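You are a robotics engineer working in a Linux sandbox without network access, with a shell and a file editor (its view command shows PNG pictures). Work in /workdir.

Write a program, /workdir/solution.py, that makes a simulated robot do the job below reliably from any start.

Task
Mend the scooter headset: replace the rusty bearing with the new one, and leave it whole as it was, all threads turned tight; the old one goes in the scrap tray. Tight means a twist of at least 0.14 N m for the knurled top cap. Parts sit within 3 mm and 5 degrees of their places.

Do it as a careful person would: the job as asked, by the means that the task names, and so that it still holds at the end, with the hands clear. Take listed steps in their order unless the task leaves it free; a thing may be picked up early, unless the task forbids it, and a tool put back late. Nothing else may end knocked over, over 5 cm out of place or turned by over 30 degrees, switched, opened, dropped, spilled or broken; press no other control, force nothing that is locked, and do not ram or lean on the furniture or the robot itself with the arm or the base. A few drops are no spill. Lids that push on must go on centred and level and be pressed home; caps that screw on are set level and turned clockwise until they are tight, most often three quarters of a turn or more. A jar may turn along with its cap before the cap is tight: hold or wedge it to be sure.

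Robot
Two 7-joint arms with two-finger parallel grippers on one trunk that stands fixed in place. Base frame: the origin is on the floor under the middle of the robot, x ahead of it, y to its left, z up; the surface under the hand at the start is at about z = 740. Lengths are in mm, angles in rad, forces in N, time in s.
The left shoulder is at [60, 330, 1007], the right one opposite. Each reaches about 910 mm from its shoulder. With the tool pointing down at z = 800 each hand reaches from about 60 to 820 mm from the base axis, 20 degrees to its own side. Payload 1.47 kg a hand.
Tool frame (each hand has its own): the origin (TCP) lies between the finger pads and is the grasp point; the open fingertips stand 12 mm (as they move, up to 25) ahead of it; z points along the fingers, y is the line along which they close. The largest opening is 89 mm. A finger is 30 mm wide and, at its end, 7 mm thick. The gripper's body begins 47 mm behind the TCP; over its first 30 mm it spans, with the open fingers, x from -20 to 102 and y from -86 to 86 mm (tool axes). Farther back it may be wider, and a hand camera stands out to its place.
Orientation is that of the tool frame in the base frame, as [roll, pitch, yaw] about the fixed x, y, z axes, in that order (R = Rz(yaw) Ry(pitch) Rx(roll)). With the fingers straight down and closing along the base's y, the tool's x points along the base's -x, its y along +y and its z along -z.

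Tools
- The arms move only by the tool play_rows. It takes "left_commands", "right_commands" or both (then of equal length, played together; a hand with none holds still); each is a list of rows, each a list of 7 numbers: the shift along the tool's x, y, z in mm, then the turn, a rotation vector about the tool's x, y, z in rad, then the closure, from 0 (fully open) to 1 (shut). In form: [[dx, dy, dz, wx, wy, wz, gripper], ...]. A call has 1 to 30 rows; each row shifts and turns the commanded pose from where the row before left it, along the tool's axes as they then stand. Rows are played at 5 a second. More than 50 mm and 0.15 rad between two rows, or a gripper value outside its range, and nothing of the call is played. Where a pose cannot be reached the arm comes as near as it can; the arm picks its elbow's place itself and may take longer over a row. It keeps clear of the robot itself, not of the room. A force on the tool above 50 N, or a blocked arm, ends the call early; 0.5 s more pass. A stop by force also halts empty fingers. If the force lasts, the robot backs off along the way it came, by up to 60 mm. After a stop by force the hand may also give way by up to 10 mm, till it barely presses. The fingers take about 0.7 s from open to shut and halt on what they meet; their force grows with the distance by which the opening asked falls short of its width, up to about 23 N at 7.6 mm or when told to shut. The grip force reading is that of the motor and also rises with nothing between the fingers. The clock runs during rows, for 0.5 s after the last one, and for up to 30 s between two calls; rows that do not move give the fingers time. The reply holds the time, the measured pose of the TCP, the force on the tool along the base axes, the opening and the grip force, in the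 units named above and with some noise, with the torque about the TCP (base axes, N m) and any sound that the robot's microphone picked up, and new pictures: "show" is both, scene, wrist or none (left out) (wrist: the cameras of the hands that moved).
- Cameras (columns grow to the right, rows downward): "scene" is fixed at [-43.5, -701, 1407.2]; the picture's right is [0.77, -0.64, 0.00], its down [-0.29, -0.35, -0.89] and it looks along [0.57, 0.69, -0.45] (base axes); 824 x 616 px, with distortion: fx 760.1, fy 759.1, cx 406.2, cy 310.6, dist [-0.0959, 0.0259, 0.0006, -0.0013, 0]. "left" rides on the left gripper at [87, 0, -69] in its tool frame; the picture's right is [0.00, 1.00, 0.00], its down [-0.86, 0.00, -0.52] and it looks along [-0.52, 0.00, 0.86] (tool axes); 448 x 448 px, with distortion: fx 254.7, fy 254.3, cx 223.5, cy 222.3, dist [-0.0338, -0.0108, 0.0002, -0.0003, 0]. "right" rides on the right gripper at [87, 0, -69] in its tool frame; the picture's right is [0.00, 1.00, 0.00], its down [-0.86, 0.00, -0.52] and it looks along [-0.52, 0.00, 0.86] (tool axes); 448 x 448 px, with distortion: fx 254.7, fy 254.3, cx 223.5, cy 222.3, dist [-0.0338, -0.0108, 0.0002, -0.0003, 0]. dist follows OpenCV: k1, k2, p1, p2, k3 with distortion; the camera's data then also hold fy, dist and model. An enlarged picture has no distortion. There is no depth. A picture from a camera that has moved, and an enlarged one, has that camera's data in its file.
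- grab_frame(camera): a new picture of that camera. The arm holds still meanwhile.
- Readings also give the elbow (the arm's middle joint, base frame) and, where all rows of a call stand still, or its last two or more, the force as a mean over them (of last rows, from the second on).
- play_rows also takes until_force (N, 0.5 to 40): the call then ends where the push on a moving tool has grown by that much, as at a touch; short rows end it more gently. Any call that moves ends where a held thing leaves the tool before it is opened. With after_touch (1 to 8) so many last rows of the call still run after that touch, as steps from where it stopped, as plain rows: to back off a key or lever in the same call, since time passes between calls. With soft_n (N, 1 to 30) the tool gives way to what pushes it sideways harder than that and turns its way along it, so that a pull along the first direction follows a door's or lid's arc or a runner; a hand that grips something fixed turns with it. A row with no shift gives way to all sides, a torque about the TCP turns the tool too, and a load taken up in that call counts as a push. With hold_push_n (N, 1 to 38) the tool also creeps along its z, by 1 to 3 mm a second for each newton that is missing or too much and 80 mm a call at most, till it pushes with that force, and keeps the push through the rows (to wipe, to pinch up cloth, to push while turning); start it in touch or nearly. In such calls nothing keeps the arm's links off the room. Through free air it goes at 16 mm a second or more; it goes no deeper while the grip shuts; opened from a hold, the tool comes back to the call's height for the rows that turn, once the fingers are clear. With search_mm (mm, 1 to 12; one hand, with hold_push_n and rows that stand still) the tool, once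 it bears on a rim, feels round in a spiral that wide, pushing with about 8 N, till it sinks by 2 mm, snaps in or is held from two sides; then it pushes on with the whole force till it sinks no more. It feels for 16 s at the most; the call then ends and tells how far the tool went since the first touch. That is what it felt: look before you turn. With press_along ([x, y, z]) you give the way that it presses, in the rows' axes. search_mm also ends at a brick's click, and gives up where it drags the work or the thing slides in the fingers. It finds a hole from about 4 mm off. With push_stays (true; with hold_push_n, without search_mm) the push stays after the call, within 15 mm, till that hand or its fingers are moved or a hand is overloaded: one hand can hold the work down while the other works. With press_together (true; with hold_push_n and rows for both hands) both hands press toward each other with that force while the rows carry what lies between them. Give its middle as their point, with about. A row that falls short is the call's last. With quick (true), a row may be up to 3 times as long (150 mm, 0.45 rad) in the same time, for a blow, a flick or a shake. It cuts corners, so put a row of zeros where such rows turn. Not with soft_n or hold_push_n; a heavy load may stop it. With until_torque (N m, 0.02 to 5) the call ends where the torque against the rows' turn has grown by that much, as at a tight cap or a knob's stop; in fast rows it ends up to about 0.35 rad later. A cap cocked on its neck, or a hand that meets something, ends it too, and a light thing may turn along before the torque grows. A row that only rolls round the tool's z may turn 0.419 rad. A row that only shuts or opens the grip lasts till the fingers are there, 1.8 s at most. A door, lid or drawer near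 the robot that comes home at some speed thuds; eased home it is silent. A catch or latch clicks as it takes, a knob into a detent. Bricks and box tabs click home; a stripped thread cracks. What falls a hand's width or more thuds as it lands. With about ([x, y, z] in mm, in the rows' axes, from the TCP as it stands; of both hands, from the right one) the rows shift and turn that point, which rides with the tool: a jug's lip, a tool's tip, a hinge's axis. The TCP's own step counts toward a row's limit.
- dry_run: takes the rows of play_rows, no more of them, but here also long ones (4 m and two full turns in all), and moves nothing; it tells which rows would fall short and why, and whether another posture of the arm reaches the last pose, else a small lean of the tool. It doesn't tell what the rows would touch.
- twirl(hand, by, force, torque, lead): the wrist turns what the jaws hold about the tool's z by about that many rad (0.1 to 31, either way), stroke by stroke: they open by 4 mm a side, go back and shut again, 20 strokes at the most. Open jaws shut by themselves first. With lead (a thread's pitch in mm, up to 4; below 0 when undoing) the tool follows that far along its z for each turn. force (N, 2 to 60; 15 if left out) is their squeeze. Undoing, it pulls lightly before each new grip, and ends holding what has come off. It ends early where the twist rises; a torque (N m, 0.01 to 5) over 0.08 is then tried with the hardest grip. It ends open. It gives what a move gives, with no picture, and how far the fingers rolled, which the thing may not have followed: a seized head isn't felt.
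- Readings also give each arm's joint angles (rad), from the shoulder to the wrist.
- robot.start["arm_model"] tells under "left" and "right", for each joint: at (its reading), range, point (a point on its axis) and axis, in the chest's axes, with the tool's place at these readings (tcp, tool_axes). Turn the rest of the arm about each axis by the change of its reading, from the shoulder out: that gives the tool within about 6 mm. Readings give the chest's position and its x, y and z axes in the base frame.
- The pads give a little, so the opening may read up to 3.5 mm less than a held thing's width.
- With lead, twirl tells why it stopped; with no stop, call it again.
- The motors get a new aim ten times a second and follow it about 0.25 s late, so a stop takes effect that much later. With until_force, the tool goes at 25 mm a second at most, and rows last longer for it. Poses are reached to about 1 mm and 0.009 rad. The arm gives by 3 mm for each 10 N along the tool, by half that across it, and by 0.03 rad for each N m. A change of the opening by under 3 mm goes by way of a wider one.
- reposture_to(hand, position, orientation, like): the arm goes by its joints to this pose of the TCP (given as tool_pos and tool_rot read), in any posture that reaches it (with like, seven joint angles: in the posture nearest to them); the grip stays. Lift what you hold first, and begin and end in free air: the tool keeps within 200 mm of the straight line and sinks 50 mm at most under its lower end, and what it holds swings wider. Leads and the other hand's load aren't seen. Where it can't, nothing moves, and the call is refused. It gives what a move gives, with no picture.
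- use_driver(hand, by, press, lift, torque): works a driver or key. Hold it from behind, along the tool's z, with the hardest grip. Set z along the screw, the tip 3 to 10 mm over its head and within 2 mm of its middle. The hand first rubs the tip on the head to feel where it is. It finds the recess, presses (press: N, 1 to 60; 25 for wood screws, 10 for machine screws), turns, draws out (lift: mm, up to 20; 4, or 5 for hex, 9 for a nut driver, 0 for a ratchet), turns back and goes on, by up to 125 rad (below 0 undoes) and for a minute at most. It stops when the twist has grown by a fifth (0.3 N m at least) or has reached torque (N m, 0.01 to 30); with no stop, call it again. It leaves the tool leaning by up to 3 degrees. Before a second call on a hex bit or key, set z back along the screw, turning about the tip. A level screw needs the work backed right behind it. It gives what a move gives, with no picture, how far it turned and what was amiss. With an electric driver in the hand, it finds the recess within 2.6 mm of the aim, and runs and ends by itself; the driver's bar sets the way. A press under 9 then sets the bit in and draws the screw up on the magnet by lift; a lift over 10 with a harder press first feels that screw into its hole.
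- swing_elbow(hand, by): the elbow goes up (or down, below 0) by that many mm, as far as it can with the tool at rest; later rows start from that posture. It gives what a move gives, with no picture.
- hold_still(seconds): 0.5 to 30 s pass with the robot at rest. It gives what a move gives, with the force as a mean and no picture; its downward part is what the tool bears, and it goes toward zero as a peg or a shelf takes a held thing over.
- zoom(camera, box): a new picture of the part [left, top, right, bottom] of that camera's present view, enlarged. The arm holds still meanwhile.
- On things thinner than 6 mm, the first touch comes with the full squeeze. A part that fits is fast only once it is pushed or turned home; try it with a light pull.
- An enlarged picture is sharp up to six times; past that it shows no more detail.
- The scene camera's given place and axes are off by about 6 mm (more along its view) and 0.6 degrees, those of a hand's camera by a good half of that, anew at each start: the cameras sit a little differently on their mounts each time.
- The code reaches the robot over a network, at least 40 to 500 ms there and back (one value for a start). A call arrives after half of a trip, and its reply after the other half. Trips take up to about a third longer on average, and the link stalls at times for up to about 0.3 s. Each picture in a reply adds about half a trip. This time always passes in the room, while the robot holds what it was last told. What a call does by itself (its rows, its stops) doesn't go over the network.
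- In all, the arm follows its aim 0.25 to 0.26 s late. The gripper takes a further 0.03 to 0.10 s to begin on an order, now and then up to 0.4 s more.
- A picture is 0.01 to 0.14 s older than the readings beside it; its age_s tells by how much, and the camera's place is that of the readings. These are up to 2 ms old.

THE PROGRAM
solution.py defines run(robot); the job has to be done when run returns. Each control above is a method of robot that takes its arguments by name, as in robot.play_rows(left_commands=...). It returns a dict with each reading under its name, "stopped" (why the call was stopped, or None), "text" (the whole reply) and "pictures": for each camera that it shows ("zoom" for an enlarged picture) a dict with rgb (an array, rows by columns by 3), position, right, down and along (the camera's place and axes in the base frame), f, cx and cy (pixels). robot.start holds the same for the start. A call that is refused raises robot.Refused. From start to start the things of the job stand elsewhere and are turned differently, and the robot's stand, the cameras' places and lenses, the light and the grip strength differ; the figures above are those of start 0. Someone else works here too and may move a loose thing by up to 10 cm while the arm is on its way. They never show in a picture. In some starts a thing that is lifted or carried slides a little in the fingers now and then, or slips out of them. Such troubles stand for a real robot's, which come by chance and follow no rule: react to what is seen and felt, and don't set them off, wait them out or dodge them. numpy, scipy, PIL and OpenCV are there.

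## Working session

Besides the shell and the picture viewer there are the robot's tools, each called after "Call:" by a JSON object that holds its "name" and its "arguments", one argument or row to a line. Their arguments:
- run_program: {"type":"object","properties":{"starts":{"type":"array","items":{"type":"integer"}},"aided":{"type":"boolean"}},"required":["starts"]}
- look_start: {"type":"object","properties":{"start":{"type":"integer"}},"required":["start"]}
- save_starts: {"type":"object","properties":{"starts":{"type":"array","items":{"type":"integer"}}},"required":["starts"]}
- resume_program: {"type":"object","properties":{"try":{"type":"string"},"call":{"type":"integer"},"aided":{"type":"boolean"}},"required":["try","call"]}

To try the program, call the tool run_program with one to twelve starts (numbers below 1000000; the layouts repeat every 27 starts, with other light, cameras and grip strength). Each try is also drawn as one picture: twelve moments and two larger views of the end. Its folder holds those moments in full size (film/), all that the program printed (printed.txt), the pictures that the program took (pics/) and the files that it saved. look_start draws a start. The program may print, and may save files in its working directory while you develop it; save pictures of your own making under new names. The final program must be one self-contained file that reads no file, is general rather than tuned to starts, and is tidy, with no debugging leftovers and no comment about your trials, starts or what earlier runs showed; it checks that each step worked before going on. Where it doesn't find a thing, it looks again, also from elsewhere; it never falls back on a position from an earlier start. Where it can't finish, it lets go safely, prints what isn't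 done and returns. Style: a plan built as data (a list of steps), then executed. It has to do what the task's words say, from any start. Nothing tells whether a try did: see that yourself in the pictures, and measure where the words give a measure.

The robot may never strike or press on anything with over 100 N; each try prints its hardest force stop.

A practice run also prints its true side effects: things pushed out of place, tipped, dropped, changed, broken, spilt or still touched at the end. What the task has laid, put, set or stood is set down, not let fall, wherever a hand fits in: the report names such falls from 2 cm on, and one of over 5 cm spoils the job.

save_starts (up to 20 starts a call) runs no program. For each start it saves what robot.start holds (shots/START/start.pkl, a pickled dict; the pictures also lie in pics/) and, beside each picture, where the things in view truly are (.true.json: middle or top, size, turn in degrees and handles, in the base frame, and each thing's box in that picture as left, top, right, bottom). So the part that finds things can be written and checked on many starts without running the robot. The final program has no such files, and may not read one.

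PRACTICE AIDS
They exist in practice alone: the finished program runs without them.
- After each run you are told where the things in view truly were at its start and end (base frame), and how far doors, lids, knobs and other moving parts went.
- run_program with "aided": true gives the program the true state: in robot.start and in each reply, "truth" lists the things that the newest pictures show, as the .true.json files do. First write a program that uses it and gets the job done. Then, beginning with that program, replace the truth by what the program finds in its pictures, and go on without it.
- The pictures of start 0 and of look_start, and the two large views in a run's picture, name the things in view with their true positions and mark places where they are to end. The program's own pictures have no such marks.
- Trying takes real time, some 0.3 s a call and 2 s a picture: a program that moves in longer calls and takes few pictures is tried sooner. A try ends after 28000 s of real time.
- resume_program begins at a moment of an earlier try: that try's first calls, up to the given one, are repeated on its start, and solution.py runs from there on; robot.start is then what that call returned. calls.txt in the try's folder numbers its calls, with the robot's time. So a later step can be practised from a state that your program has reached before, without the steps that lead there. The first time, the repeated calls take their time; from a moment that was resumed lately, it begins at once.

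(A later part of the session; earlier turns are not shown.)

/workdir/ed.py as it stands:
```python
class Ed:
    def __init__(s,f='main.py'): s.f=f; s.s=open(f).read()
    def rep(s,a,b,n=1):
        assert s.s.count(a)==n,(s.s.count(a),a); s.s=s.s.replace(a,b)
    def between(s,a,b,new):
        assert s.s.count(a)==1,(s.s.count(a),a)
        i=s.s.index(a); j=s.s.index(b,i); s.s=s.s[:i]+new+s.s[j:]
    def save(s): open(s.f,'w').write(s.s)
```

```bash
cd /workdir && python3 - <<'E'
from ed import Ed
e=Ed()
e.rep("""        elif np.linalg.norm(self.position - poses[-1][0]) > 15:
            raise""","""        elif np.linalg.norm(self.position - poses[-1][0]) > 15:
            self.barred.append(self.aim)
            raise""")
e.save()
E
sed -n '/^class Hand/,/def position/p' main.py; sed -n '/^def cap_rest/,/^def leaning_rest/p' main.py; awk 'length>120' main.py | wc -l; python3 -m pyflakes main.py 2>&1 | head; OMP_NUM_THREADS=1 python3 mock.py "list(range(200,230))" 2>&1 | tail -5 | cut -c1-250; cp main.py main_v7g.py; cp main.py solution.py
```

```text
class Hand:
    """The right hand with its camera."""

    def __init__(self, robot):
        self.robot = robot
        self.state = robot.start
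        self.closure = 0.0
        self.load = None          # the part in the fingers
        self.load_width = 0
        self.hold = RING          # how it is held
        self.lost = None          # the part that has just slipped
        self.aim = None           # the place that it was last sent to
        self.barred = []          # the aims on the way to which it was stopped
        self.mount = np.zeros(6)
        self.balance = np.ones(3)
        self.lens = View(robot.start['pictures']['right'])
        self.eye = (self.lens.position - self.position) @ self.axes
        self.eye_axes = self.axes.T @ self.lens.axes

    @property
    def position(self):
def cap_rest(view, guess, ground):
    """How the cap lies near guess, by its rims and its stem: level, keeled over or on its rim; or None."""
    sight, edginess, grid = view.position - guess, edge_gauge(view, guess), shifts(12)
    brightness = view.rgb.max(-1)

    def stem_shows(middles, axes):
        """How plainly the black stem stands out level from a head at each of these places, from 0 to 1."""
        stem = np.array([(0, across, -along) for across in (-1.5, 1.5) for along in (10, 13, 16)])
        dark, *beside = (view.sample(brightness, middles + (stem + by) @ axes.T).mean(-1)
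                         for by in ((0, 0, 0), (0, -10, 0), (0, 10, 0), (0, 0, 13)))
        return np.clip(1.6 - 3 * (dark + 0.02) / (np.min(beside, axis=0) + 0.02), 0, 1)

    def fit(heading, tilt, height, radius=18.6):
        middles, axes = view.in_line(guess, ground + height) + grid, attitude(heading, tilt)
        ways, axis = AROUND[::2] @ axes.T, axes[:, 2]
        near = math.copysign(CAP.body / 2, sight @ axis) * axis
        shown = ways @ sight > 0
        rims = np.vstack([near + radius * ways, radius * ways[shown] - near])
        score = (edginess(middles + rims, np.cross(axis, np.vstack([ways, ways[shown]]))) - 0.35).sum(-1) / len(ways)
        if tilt == 90:
            ends = np.array([side * radius * axes[:, 1] + along * axis for side in (-1, 1) for along in (-5, -2, 2, 5)])
            outlined = edginess(middles + ends, axis[None]).reshape(-1, 2, 4).mean(-1).min(-1)
            score *= np.maximum(outlined, 1.2 * stem_shows(middles, axes))
        return score.max(), Rest(middles[np.argmax(score), 0], axis)

    score, rest = max(fit(0, 0, 19), fit(0, 0, 7), key=itemgetter(0))
    if score < 0.82 and fit_circles(view, rest.middle + CAP.body / 2 * UP, CAP.edges, 3, 14)[1] < 0.55:
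        tumbled = [fit(heading, *way) for heading in range(0, 360, 10) for way in ((41, 17.7, 17.8), (90, 19))]
        score, rest = max((score - 0.25, rest), *tumbled, key=itemgetter(0))
    if abs(rest.axis[2]) < 0.1:
        ends = view.sample(view.rgb, rest.middle + np.array([[[-13], [13]]]) * rest.axis).max(-1)[0]
        rest = rest._replace(axis=rest.axis * (1 if ends[0] < ends[1] else -1))
    return rest if score > 0.4 else None


def leaning_rest(view, ring, guess, ground):
0
python3.13: No module named pyflakes
Counter({('top cap', 'ok'): 10, ('centring ring', 'ok'): 7, ('bar clamp', 'ok'): 5, ('gold spacer', 'ok'): 4, ('centring ring', 'out of reach'): 2, ('dust cover', 'ok'): 2})
grips Counter({3: 10, 2: 9, 1: 8, 4: 1}) dist [ 758.  1934.9 2322. ] cpu [3. 5. 6.] short 0
202 centring ring out of reach [571.0, 66.0] [-10.0, 81.0] 90 23 0 0 3 4 ['outofreach','outofreach','outofreach']
228 centring ring out of reach [621.0, 16.0] [-28.0, 92.0] 180 37 0 0 3 5 ['outofreach','outofreach','outofreach']
```

Call:
{"name": "run_program", "arguments": {
  "starts": [362,371,372,373,374,375,376,377,378,379,380,381]
}}

```text
start 362: the program ran to its end; ended at 1005 s after 597 calls; force stops 0; side effects: none; picture: runs/042_start362/film.png
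truly, at the start (base frame, mm): new bearing middle [411.0, 216.0, 766.0], turned -90.0 degrees; black dust cover middle [571.0, 66.0, 993.0], turned -90.0 degrees; gold headset spacer middle [571.0, 66.0, 1004.0], turned -90.0 degrees; purple headset spacer middle [571.0, 66.0, 1013.0], turned -90.0 degrees; orange bar clamp middle [571.0, 61.0, 1038.0], turned -90.0 degrees; knurled top cap middle [571.0, 67.0, 1059.0], turned -90.0 degrees; rusty bearing middle [571.0, 66.0, 981.0], turned -90.0 degrees; scrap tray top [556.0, 276.0, 756.0], turned 90.0 degrees; teal scooter middle [571.0, -144.0, 906.0], turned -90.0 degrees
truly, at the end (base frame, mm): new bearing middle [570.0, 66.0, 981.0], turned -89.0 degrees; black dust cover middle [571.0, 66.0, 993.0], turned -90.0 degrees; gold headset spacer middle [571.0, 66.0, 1004.0], turned -90.0 degrees; purple headset spacer middle [571.0, 66.0, 1013.0], turned -89.0 degrees; orange bar clamp middle [571.0, 60.0, 1038.0], turned -90.0 degrees; knurled top cap middle [570.0, 66.0, 1059.0], turned 15.0 degrees; rusty bearing middle [557.0, 277.0, 760.0], turned -160.0 degrees; scrap tray top [556.0, 276.0, 756.0], turned 90.0 degrees; teal scooter middle [571.0, -144.0, 906.0], turned -90.0 degrees
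Mishap in the step "take off the dust cover": the dust cover slipped in the fingers.
Mishap in the step "take off the centring ring": the centring ring slipped in the fingers.
The headset is mended.

start 371: the program ran to its end; ended at 1217 s after 675 calls; force stops 0; side effects: none; picture: runs/042_start371/film.png
truly, at the start (base frame, mm): new bearing middle [461.0, 116.0, 766.0], turned -90.0 degrees; black dust cover middle [621.0, -34.0, 993.0], turned -90.0 degrees; gold headset spacer middle [621.0, -34.0, 1004.0], turned -90.0 degrees; purple headset spacer middle [621.0, -34.0, 1013.0], turned -90.0 degrees; orange bar clamp middle [621.0, -39.0, 1038.0], turned -90.0 degrees; knurled top cap middle [621.0, -34.0, 1059.0], turned -90.0 degrees; rusty bearing middle [621.0, -34.0, 981.0], turned -90.0 degrees; scrap tray top [583.0, 139.0, 756.0], turned 42.0 degrees
truly, at the end (base frame, mm): new bearing middle [622.0, -35.0, 981.0], turned -97.0 degrees; black dust cover middle [622.0, -34.0, 993.0], turned -91.0 degrees; gold headset spacer middle [622.0, -34.0, 1004.0], turned -91.0 degrees; purple headset spacer middle [622.0, -34.0, 1013.0], turned -91.0 degrees; orange bar clamp middle [622.0, -40.0, 1038.0], turned -91.0 degrees; knurled top cap middle [622.0, -34.0, 1059.0], turned 18.0 degrees; rusty bearing middle [582.0, 137.0, 760.0], turned -108.0 degrees; scrap tray top [583.0, 138.0, 756.0], turned 42.0 degrees; teal scooter middle [621.0, -244.0, 906.0], turned -90.0 degrees
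Mishap in the step "take off the gold spacer": the gold spacer slipped in the fingers.
Mishap in the step "take off the gold spacer": the gold spacer slipped in the fingers.
Mishap in the step "take off the gold spacer": the gold spacer slipped in the fingers.
Mishap in the step "fit the gold spacer": the gold spacer slipped in the fingers.
The headset is mended.

start 372: the program ran to its end; ended at 1131 s after 541 calls; force stops 0; side effects: none; picture: runs/042_start372/film.png
truly, at the start (base frame, mm): new bearing middle [461.0, 116.0, 766.0], turned -90.0 degrees; black dust cover middle [621.0, -34.0, 993.0], turned -90.0 degrees; gold headset spacer middle [621.0, -34.0, 1004.0], turned -90.0 degrees; purple headset spacer middle [621.0, -34.0, 1013.0], turned -90.0 degrees; orange bar clamp middle [621.0, -39.0, 1038.0], turned -90.0 degrees; knurled top cap middle [621.0, -33.0, 1059.0], turned -90.0 degrees; rusty bearing middle [621.0, -34.0, 981.0], turned -90.0 degrees; scrap tray top [582.0, 136.0, 756.0], turned -69.0 degrees
truly, at the end (base frame, mm): new bearing middle [620.0, -33.0, 981.0], turned -89.0 degrees; black dust cover middle [620.0, -33.0, 993.0], turned -89.0 degrees; gold headset spacer middle [620.0, -33.0, 1003.0], turned -89.0 degrees; purple headset spacer middle [620.0, -33.0, 1013.0], turned -89.0 degrees; orange bar clamp middle [620.0, -38.0, 1038.0], turned -89.0 degrees; knurled top cap middle [620.0, -33.0, 1059.0], turned 26.0 degrees; rusty bearing middle [582.0, 136.0, 760.0], turned -111.0 degrees; scrap tray top [582.0, 137.0, 756.0], turned -69.0 degrees; teal scooter middle [621.0, -243.0, 906.0], turned -90.0 degrees
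The headset is mended.

start 373: the program ran to its end; ended at 1182 s after 607 calls; force stops 0; side effects: none; picture: runs/042_start373/film.png
truly, at the start (base frame, mm): new bearing middle [411.0, 116.0, 766.0], turned -90.0 degrees; black dust cover middle [571.0, -34.0, 993.0], turned -90.0 degrees; gold headset spacer middle [571.0, -34.0, 1004.0], turned -90.0 degrees; purple headset spacer middle [571.0, -34.0, 1013.0], turned -90.0 degrees; orange bar clamp middle [571.0, -39.0, 1038.0], turned -90.0 degrees; knurled top cap middle [571.0, -33.0, 1059.0], turned -90.0 degrees; rusty bearing middle [571.0, -34.0, 981.0], turned -90.0 degrees; scrap tray top [553.0, 122.0, 756.0], turned -83.0 degrees
truly, at the end (base frame, mm): new bearing middle [571.0, -35.0, 981.0], turned -90.0 degrees; black dust cover middle [572.0, -34.0, 993.0], turned -90.0 degrees; gold headset spacer middle [572.0, -34.0, 1004.0], turned -89.0 degrees; purple headset spacer middle [572.0, -35.0, 1013.0], turned -90.0 degrees; orange bar clamp middle [572.0, -40.0, 1038.0], turned -91.0 degrees; knurled top cap middle [572.0, -34.0, 1059.0], turned 13.0 degrees; rusty bearing middle [552.0, 124.0, 760.0], turned -170.0 degrees; scrap tray top [553.0, 121.0, 756.0], turned -83.0 degrees; teal scooter middle [571.0, -244.0, 906.0], turned -90.0 degrees
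The headset is mended.

start 374: the program ran to its end; ended at 1102 s after 595 calls; force stops 0; side effects: none; picture: runs/042_start374/film.png
truly, at the start (base frame, mm): new bearing middle [461.0, 116.0, 766.0], turned -90.0 degrees; black dust cover middle [621.0, -34.0, 993.0], turned -90.0 degrees; gold headset spacer middle [621.0, -34.0, 1004.0], turned -90.0 degrees; purple headset spacer middle [621.0, -34.0, 1013.0], turned -90.0 degrees; orange bar clamp middle [621.0, -39.0, 1038.0], turned -90.0 degrees; knurled top cap middle [621.0, -34.0, 1059.0], turned -90.0 degrees; rusty bearing middle [621.0, -34.0, 981.0], turned -90.0 degrees; scrap tray top [606.0, 176.0, 756.0], turned 90.0 degrees
truly, at the end (base frame, mm): new bearing middle [620.0, -34.0, 981.0], turned -89.0 degrees; black dust cover middle [620.0, -34.0, 993.0], turned -88.0 degrees; gold headset spacer middle [620.0, -33.0, 1004.0], turned -88.0 degrees; purple headset spacer middle [620.0, -34.0, 1013.0], turned -88.0 degrees; orange bar clamp middle [620.0, -39.0, 1038.0], turned -89.0 degrees; knurled top cap middle [620.0, -34.0, 1059.0], turned 24.0 degrees; rusty bearing middle [607.0, 179.0, 760.0], turned -173.0 degrees; scrap tray top [606.0, 176.0, 756.0], turned 90.0 degrees; teal scooter middle [621.0, -244.0, 906.0], turned -90.0 degrees
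The headset is mended.

start 375: the program ran to its end; ended at 1090 s after 600 calls; force stops 0; side effects: none; picture: runs/042_start375/film.png
truly, at the start (base frame, mm): new bearing middle [411.0, 166.0, 766.0], turned -90.0 degrees; black dust cover middle [571.0, 16.0, 993.0], turned -90.0 degrees; gold headset spacer middle [571.0, 16.0, 1004.0], turned -90.0 degrees; purple headset spacer middle [571.0, 16.0, 1013.0], turned -90.0 degrees; orange bar clamp middle [571.0, 11.0, 1038.0], turned -90.0 degrees; knurled top cap middle [571.0, 16.0, 1059.0], turned -90.0 degrees; rusty bearing middle [571.0, 16.0, 981.0], turned -90.0 degrees; scrap tray top [418.0, -31.0, 756.0], turned 89.0 degrees
truly, at the end (base frame, mm): new bearing middle [570.0, 17.0, 981.0], turned -89.0 degrees; black dust cover middle [570.0, 17.0, 993.0], turned -88.0 degrees; gold headset spacer middle [570.0, 16.0, 1004.0], turned -115.0 degrees; purple headset spacer middle [570.0, 17.0, 1013.0], turned -89.0 degrees; orange bar clamp middle [570.0, 11.0, 1038.0], turned -89.0 degrees; knurled top cap middle [570.0, 17.0, 1059.0], turned 25.0 degrees; rusty bearing middle [419.0, -30.0, 760.0], turned -84.0 degrees; scrap tray top [418.0, -31.0, 756.0], turned 89.0 degrees; teal scooter middle [571.0, -193.0, 906.0], turned -90.0 degrees
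Mishap in the step "fit the centring ring": the centring ring slipped in the fingers.
The headset is mended.

start 376: the program ran to its end; ended at 1212 s after 674 calls; force stops 0; side effects: none; picture: runs/042_start376/film.png
truly, at the start (base frame, mm): new bearing middle [311.0, 166.0, 766.0], turned -90.0 degrees; black dust cover middle [471.0, 16.0, 993.0], turned -90.0 degrees; gold headset spacer middle [471.0, 16.0, 1004.0], turned -90.0 degrees; purple headset spacer middle [471.0, 16.0, 1013.0], turned -90.0 degrees; orange bar clamp middle [471.0, 11.0, 1038.0], turned -90.0 degrees; knurled top cap middle [471.0, 16.0, 1059.0], turned -90.0 degrees; rusty bearing middle [471.0, 16.0, 981.0], turned -90.0 degrees; scrap tray top [300.0, 58.0, 756.0], turned -171.0 degrees; teal scooter middle [471.0, -194.0, 906.0], turned -90.0 degrees
truly, at the end (base frame, mm): new bearing middle [472.0, 16.0, 981.0], turned -100.0 degrees; black dust cover middle [472.0, 17.0, 993.0], turned -101.0 degrees; gold headset spacer middle [472.0, 17.0, 1003.0], turned -89.0 degrees; purple headset spacer middle [472.0, 17.0, 1013.0], turned -89.0 degrees; orange bar clamp middle [472.0, 11.0, 1038.0], turned -89.0 degrees; knurled top cap middle [472.0, 17.0, 1059.0], turned 25.0 degrees; rusty bearing middle [300.0, 58.0, 760.0], turned -90.0 degrees; scrap tray top [300.0, 58.0, 756.0], turned -171.0 degrees; teal scooter middle [471.0, -194.0, 906.0], turned -90.0 degrees
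Mishap in the step "fit the purple spacer": the purple spacer does not go on.
The headset is mended.

start 377: the program ran to its end; ended at 941 s after 548 calls; force stops 0; side effects: none; picture: runs/042_start377/film.png
truly, at the start (base frame, mm): new bearing middle [361.0, 166.0, 766.0], turned -90.0 degrees; black dust cover middle [521.0, 16.0, 993.0], turned -90.0 degrees; gold headset spacer middle [521.0, 16.0, 1004.0], turned -90.0 degrees; purple headset spacer middle [521.0, 16.0, 1013.0], turned -90.0 degrees; orange bar clamp middle [521.0, 11.0, 1038.0], turned -90.0 degrees; knurled top cap middle [521.0, 16.0, 1059.0], turned -90.0 degrees; rusty bearing middle [521.0, 16.0, 981.0], turned -90.0 degrees; scrap tray top [479.0, 178.0, 756.0], turned 163.0 degrees
truly, at the end (base frame, mm): new bearing middle [522.0, 16.0, 981.0], turned -90.0 degrees; black dust cover middle [521.0, 16.0, 993.0], turned -91.0 degrees; gold headset spacer middle [521.0, 16.0, 1003.0], turned -91.0 degrees; purple headset spacer middle [521.0, 16.0, 1013.0], turned -90.0 degrees; orange bar clamp middle [521.0, 11.0, 1038.0], turned -91.0 degrees; knurled top cap middle [521.0, 16.0, 1059.0], turned 21.0 degrees; rusty bearing middle [479.0, 179.0, 760.0], turned -161.0 degrees; scrap tray top [479.0, 178.0, 756.0], turned 163.0 degrees; teal scooter middle [521.0, -194.0, 906.0], turned -90.0 degrees
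The headset is mended.

start 378: the program ran to its end; ended at 1155 s after 599 calls; force stops 0; side effects: none; picture: runs/042_start378/film.png
truly, at the start (base frame, mm): new bearing middle [311.0, 166.0, 766.0], turned -90.0 degrees; black dust cover middle [471.0, 16.0, 993.0], turned -90.0 degrees; gold headset spacer middle [471.0, 16.0, 1004.0], turned -90.0 degrees; purple headset spacer middle [471.0, 16.0, 1013.0], turned -90.0 degrees; orange bar clamp middle [471.0, 11.0, 1038.0], turned -90.0 degrees; knurled top cap middle [471.0, 16.0, 1059.0], turned -90.0 degrees; rusty bearing middle [471.0, 16.0, 981.0], turned -90.0 degrees; scrap tray top [450.0, 174.0, 756.0], turned -149.0 degrees
truly, at the end (base frame, mm): new bearing middle [471.0, 15.0, 981.0], turned -101.0 degrees; black dust cover middle [471.0, 15.0, 993.0], turned -100.0 degrees; gold headset spacer middle [471.0, 15.0, 1004.0], turned -90.0 degrees; purple headset spacer middle [471.0, 16.0, 1013.0], turned -90.0 degrees; orange bar clamp middle [471.0, 10.0, 1038.0], turned -90.0 degrees; knurled top cap middle [471.0, 16.0, 1059.0], turned 20.0 degrees; rusty bearing middle [450.0, 173.0, 760.0], turned 169.0 degrees; scrap tray top [450.0, 173.0, 756.0], turned -149.0 degrees; teal scooter middle [471.0, -194.0, 906.0], turned -90.0 degrees
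The headset is mended.

start 379: the program ran to its end; ended at 1208 s after 716 calls; force stops 0; side effects: none; picture: runs/042_start379/film.png
truly, at the start (base frame, mm): new bearing middle [361.0, 116.0, 766.0], turned -90.0 degrees; black dust cover middle [521.0, -34.0, 993.0], turned -90.0 degrees; gold headset spacer middle [521.0, -34.0, 1004.0], turned -90.0 degrees; purple headset spacer middle [521.0, -34.0, 1013.0], turned -90.0 degrees; orange bar clamp middle [521.0, -39.0, 1038.0], turned -90.0 degrees; knurled top cap middle [521.0, -34.0, 1059.0], turned -90.0 degrees; rusty bearing middle [521.0, -34.0, 981.0], turned -90.0 degrees; scrap tray top [478.0, 123.0, 756.0], turned -154.0 degrees
truly, at the end (base frame, mm): new bearing middle [522.0, -34.0, 981.0], turned -90.0 degrees; black dust cover middle [522.0, -34.0, 993.0], turned -89.0 degrees; gold headset spacer middle [522.0, -34.0, 1003.0], turned -89.0 degrees; purple headset spacer middle [522.0, -34.0, 1013.0], turned -89.0 degrees; orange bar clamp middle [522.0, -40.0, 1038.0], turned -89.0 degrees; knurled top cap middle [522.0, -34.0, 1059.0], turned 124.0 degrees; rusty bearing middle [480.0, 125.0, 760.0], turned 168.0 degrees; scrap tray top [478.0, 122.0, 756.0], turned -154.0 degrees; teal scooter middle [521.0, -244.0, 906.0], turned -90.0 degrees
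Mishap in the step "take off the centring ring": the centring ring slipped in the fingers.
Mishap in the step "screw the top cap on tight": the top cap does not go on.
The headset is mended.

start 380: the program ran to its end; ended at 1099 s after 639 calls; force stops 0; side effects: none; picture: runs/042_start380/film.png
truly, at the start (base frame, mm): new bearing middle [311.0, 166.0, 766.0], turned -90.0 degrees; black dust cover middle [471.0, 16.0, 993.0], turned -90.0 degrees; gold headset spacer middle [471.0, 16.0, 1004.0], turned -90.0 degrees; purple headset spacer middle [471.0, 16.0, 1013.0], turned -90.0 degrees; orange bar clamp middle [471.0, 11.0, 1038.0], turned -90.0 degrees; knurled top cap middle [471.0, 16.0, 1059.0], turned -90.0 degrees; rusty bearing middle [471.0, 16.0, 981.0], turned -90.0 degrees; scrap tray top [467.0, 161.0, 756.0], turned 3.0 degrees
truly, at the end (base frame, mm): new bearing middle [472.0, 17.0, 981.0], turned -101.0 degrees; black dust cover middle [471.0, 17.0, 993.0], turned -100.0 degrees; gold headset spacer middle [472.0, 17.0, 1004.0], turned -90.0 degrees; purple headset spacer middle [472.0, 17.0, 1013.0], turned -90.0 degrees; orange bar clamp middle [471.0, 11.0, 1038.0], turned -91.0 degrees; knurled top cap middle [471.0, 17.0, 1059.0], turned 21.0 degrees; rusty bearing middle [465.0, 163.0, 760.0], turned -170.0 degrees; scrap tray top [467.0, 162.0, 756.0], turned 3.0 degrees; teal scooter middle [471.0, -193.0, 906.0], turned -90.0 degrees
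Mishap in the step "take off the centring ring": the centring ring slipped in the fingers.
The headset is mended.

start 381: the program ran to its end; ended at 1025 s after 600 calls; force stops 0; side effects: none; picture: runs/042_start381/film.png
truly, at the start (base frame, mm): new bearing middle [461.0, 116.0, 766.0], turned -90.0 degrees; black dust cover middle [621.0, -34.0, 993.0], turned -90.0 degrees; gold headset spacer middle [621.0, -34.0, 1004.0], turned -90.0 degrees; purple headset spacer middle [621.0, -34.0, 1013.0], turned -90.0 degrees; orange bar clamp middle [621.0, -39.0, 1038.0], turned -90.0 degrees; knurled top cap middle [621.0, -34.0, 1059.0], turned -90.0 degrees; rusty bearing middle [621.0, -34.0, 981.0], turned -90.0 degrees; scrap tray top [606.0, 176.0, 756.0], turned 90.0 degrees
truly, at the end (base frame, mm): new bearing middle [620.0, -34.0, 981.0], turned -89.0 degrees; black dust cover middle [620.0, -34.0, 993.0], turned -88.0 degrees; gold headset spacer middle [620.0, -34.0, 1004.0], turned -88.0 degrees; purple headset spacer middle [620.0, -34.0, 1013.0], turned -89.0 degrees; orange bar clamp middle [620.0, -39.0, 1038.0], turned -89.0 degrees; knurled top cap middle [620.0, -34.0, 1059.0], turned -25.0 degrees; rusty bearing middle [608.0, 175.0, 760.0], turned -177.0 degrees; scrap tray top [606.0, 176.0, 756.0], turned 90.0 degrees; teal scooter middle [621.0, -244.0, 906.0], turned -90.0 degrees
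Mishap in the step "unscrew the top cap and put it aside": the top cap slipped in the fingers.
The headset is mended.
```

```bash
cd /workdir; cmp main.py solution.py && cmp solution.py runs/042_start379/solution.py && echo same; sed -n '/def turn_cap/,/def recover/p' solution.py; cat runs/042_start379/printed.txt | cut -c1-300; tail -75 runs/042_start379/calls.txt | tr '\n' ';'
```

```text
same
    def turn_cap(self, height, end, **limit):
        """Turns about the steerer to that heading, following the thread from that height."""
        hand = self.hand
        start = Place(CAP.hold, at_height(self.bench.top, height), hand.heading)
        rise = THREAD_PITCH * (end - start.heading) / 360
        way = path([start, start.moved(rise * UP)._replace(heading=end)], 40)
        return hand.follow([place.pose for place in way], **limit)

    def regrip_cap(self, height, heading):
        hand = self.hand
        hand.open_for(CAP.hold)
        place = Place(CAP.hold, at_height(self.bench.top, height), heading)
        hand.move(place.moved(UP), place)
        hand.trim(place, 1.2)
        if not hand.grasp(CAP, CAP.hold):
            raise Mishap('the fingers did not close on the top cap')

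    def come_round_cap(self):
        hand, bench = self.hand, self.bench
        self.ease_arm()
        hand.open_for(CAP.hold)
        self.travel(Place(CAP.hold, bench.seat(CAP) + 16 * UP, self.cap_heading(0)))
        round_cap = Place(CAP.hold, bench.seat(CAP) - (CAP.grip - 1) * UP, self.cap_heading(0))
        if hand.move(round_cap, step=10, until_force=8):
            raise Mishap('something is in the way of the fingers at the top cap')

    def unscrew_cap(self):
        hand, bench = self.hand, self.bench
        lowest = bench.seat(CAP)[2] - CAP.grip
        self.come_round_cap()
        for stroke in range(30):
            self.regrip_cap(lowest + min(stroke * THREAD_PITCH * STROKE / 360, 4.5), self.cap_heading(-STROKE / 2))
            self.turn_cap(hand.point(CAP.hold)[2], self.cap_heading(STROKE / 2))
            if not hand.shift(20 * UP, step=2, until_force=5 + max(0, hand.force[2])):
                bench.stack.remove(CAP)
                return
        raise Mishap('the top cap does not come off')

    def screw_on_cap(self):
        hand, bench = self.hand, self.bench
        start, end = self.cap_heading(STROKE / 2), self.cap_heading(-STROKE / 2)
        lowest = bench.seat(CAP)[2] - CAP.grip
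        if CAP in bench.stack:
            self.come_round_cap()
            self.regrip_cap(lowest + 2, start)
        else:
            self.bring(CAP, start)
            bench.strokes = 0
        height = hand.point(CAP.hold)[2] - 0.5
        for _ in range(24):
            if self.turn_cap(height, end, until_torque=0.12) and bench.strokes:
                break
            bench.strokes += 1
            height = max(height - THREAD_PITCH * STROKE / 360, lowest)
            self.regrip_cap(height, start)
        else:
            raise Mishap('the top cap does not get tight')
        if bench.strokes * STROKE < LEAST_TURN:
            self.leave_headset(CAP.hold)
            self.put_aside(CAP)
            raise Mishap('the top cap jammed before it was down')
        self.regrip_cap(lowest, start)
        slack = hand.steady_twist()
        for _ in range(15):
            self.turn_cap(lowest, hand.heading - 3)
            if hand.twist - slack > 2.2 * TIGHT:
                break
        twist = hand.steady_twist() - slack
        hand.open_for(CAP.hold)
        hand.move(Place(CAP.hold, at_height(bench.top, lowest + 1), self.cap_heading(0)))
        self.leave_headset(CAP.hold)
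        if twist < 1.3 * TIGHT:
            raise Mishap('the top cap is not tight')

    def check_headset(self):
        bench = self.bench
        if abs(wrap(self.clamp_heading() - bench.rear)) > 4.5:
            raise Mishap('the bar clamp has turned')
        top, share = fit_circles(self.hand.look_at(bench.seat(CAP), 85), bench.seat(CAP), CAP.edges, 3, 8)
        if share < 0.3 or top[2] > bench.seat(CAP)[2] + 5:
            raise Mishap('the top cap does not sit down on the clamp')

    # ------------------------------------------------------------ after a mishap

    def recover(self):
Mishap in the step "take off the centring ring": the centring ring slipped in the fingers.
Mishap in the step "screw the top cap on tight": the top cap does not go on.
The headset is mended.
642 1038.3 s play_rows;643 1039.5 s play_rows;644 1041.1 s play_rows;645 1045.3 s play_rows;646 1047.2 s play_rows;647 1051.6 s play_rows;648 1052.8 s play_rows;649 1054.4 s play_rows;650 1058.6 s play_rows;651 1060.0 s play_rows;652 1064.5 s play_rows;653 1065.9 s play_rows;654 1070.5 s play_rows;655 1072.8 s play_rows;656 1077.2 s play_rows;657 1078.4 s play_rows;658 1080.3 s play_rows;659 1084.5 s play_rows;660 1085.9 s play_rows;661 1090.4 s play_rows;662 1091.8 s play_rows;663 1096.0 s play_rows;664 1098.3 s play_rows;665 1102.7 s play_rows;666 1103.9 s play_rows;667 1105.5 s play_rows;668 1109.7 s play_rows;669 1112.0 s play_rows;670 1116.4 s play_rows;671 1117.6 s play_rows;672 1118.8 s play_rows;673 1120.5 s play_rows;674 1124.7 s play_rows;675 1126.7 s play_rows;676 1131.1 s play_rows;677 1132.3 s play_rows;678 1133.8 s play_rows;679 1138.0 s play_rows;680 1139.8 s play_rows;681 1144.3 s play_rows;682 1145.5 s play_rows;683 1147.1 s play_rows;684 1151.3 s play_rows;685 1153.3 s play_rows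;686 1157.7 s play_rows;687 1158.9 s play_rows;688 1160.5 s play_rows;689 1164.7 s play_rows;690 1166.6 s play_rows;691 1171.0 s play_rows;692 1172.2 s play_rows;693 1173.8 s play_rows;694 1178.1 s play_rows;695 1179.1 s play_rows;696 1180.5 s play_rows;697 1184.8 s play_rows;698 1186.4 s play_rows;699 1187.2 s play_rows;700 1188.0 s play_rows;701 1189.3 s play_rows;702 1190.5 s play_rows;703 1191.7 s play_rows;704 1192.9 s play_rows;705 1193.7 s play_rows;706 1194.5 s play_rows;707 1196.0 s play_rows;708 1198.4 s play_rows;709 1199.8 s play_rows;710 1199.9 s dry_run;711 1202.9 s play_rows;712 1203.1 s zoom;713 1203.2 s zoom;714 1203.5 s dry_run;715 1206.3 s play_rows;716 1207.7 s play_rows;
```

View /workdir/runs/042_start379/film.png

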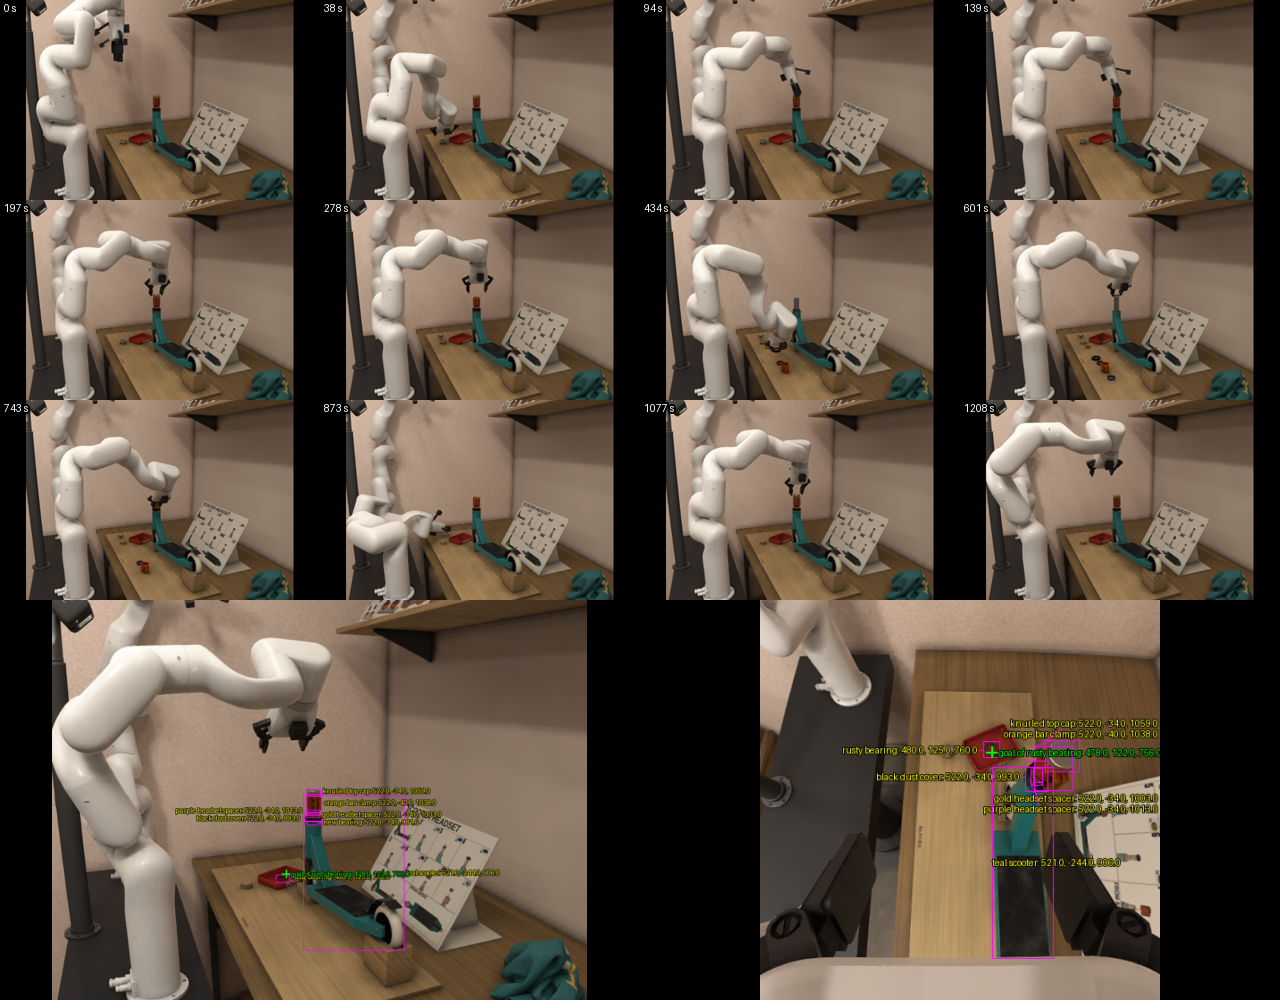

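```bash
cd /workdir && python3 - <<'E'
import ast,re,collections
src=open('solution.py').read(); t=ast.parse(src)
words=collections.Counter(re.findall(r'[A-Za-z_]\w*',src))
defs=[n.name for n in ast.walk(t) if isinstance(n,(ast.FunctionDef,ast.ClassDef))]
defs+=[x.id for n in t.body if isinstance(n,ast.Assign) for g in n.targets for x in ast.walk(g) if isinstance(x,ast.Name)]
defs+=[(a.asname or a.name) for n in t.body if isinstance(n,(ast.Import,ast.ImportFrom)) for a in n.names]
print('unused',[d for d in defs if words[d]<2 and d!='run'])
print('long',sum(len(l)>120 for l in src.splitlines()),'lines',len(src.splitlines()))
E
grep -n -i "truth\|open(\|pickle\|debug\|todo\|print(\|imwrite\|\.save\|trial\|earlier run" solution.py; grep -c slipped runs/042_*/printed.txt; grep -h "slipped" runs/042_*/printed.txt | wc -l
```

```text
unused []
long 0 lines 1841
1827:            print(f'Mishap in the step "{step.words}": {trouble}.')
1839:            print(f'Stopped because {trouble}. Not done:', '; '.join(left.words for left in PLAN[number:-1]))
1841:    print('The headset is mended.')
runs/042_start362/printed.txt:2
runs/042_start371/printed.txt:4
runs/042_start372/printed.txt:0
runs/042_start373/printed.txt:0
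runs/042_start374/printed.txt:0
runs/042_start375/printed.txt:1
runs/042_start376/printed.txt:0
runs/042_start377/printed.txt:0
runs/042_start378/printed.txt:0
runs/042_start379/printed.txt:1
runs/042_start380/printed.txt:1
runs/042_start381/printed.txt:1
10
```

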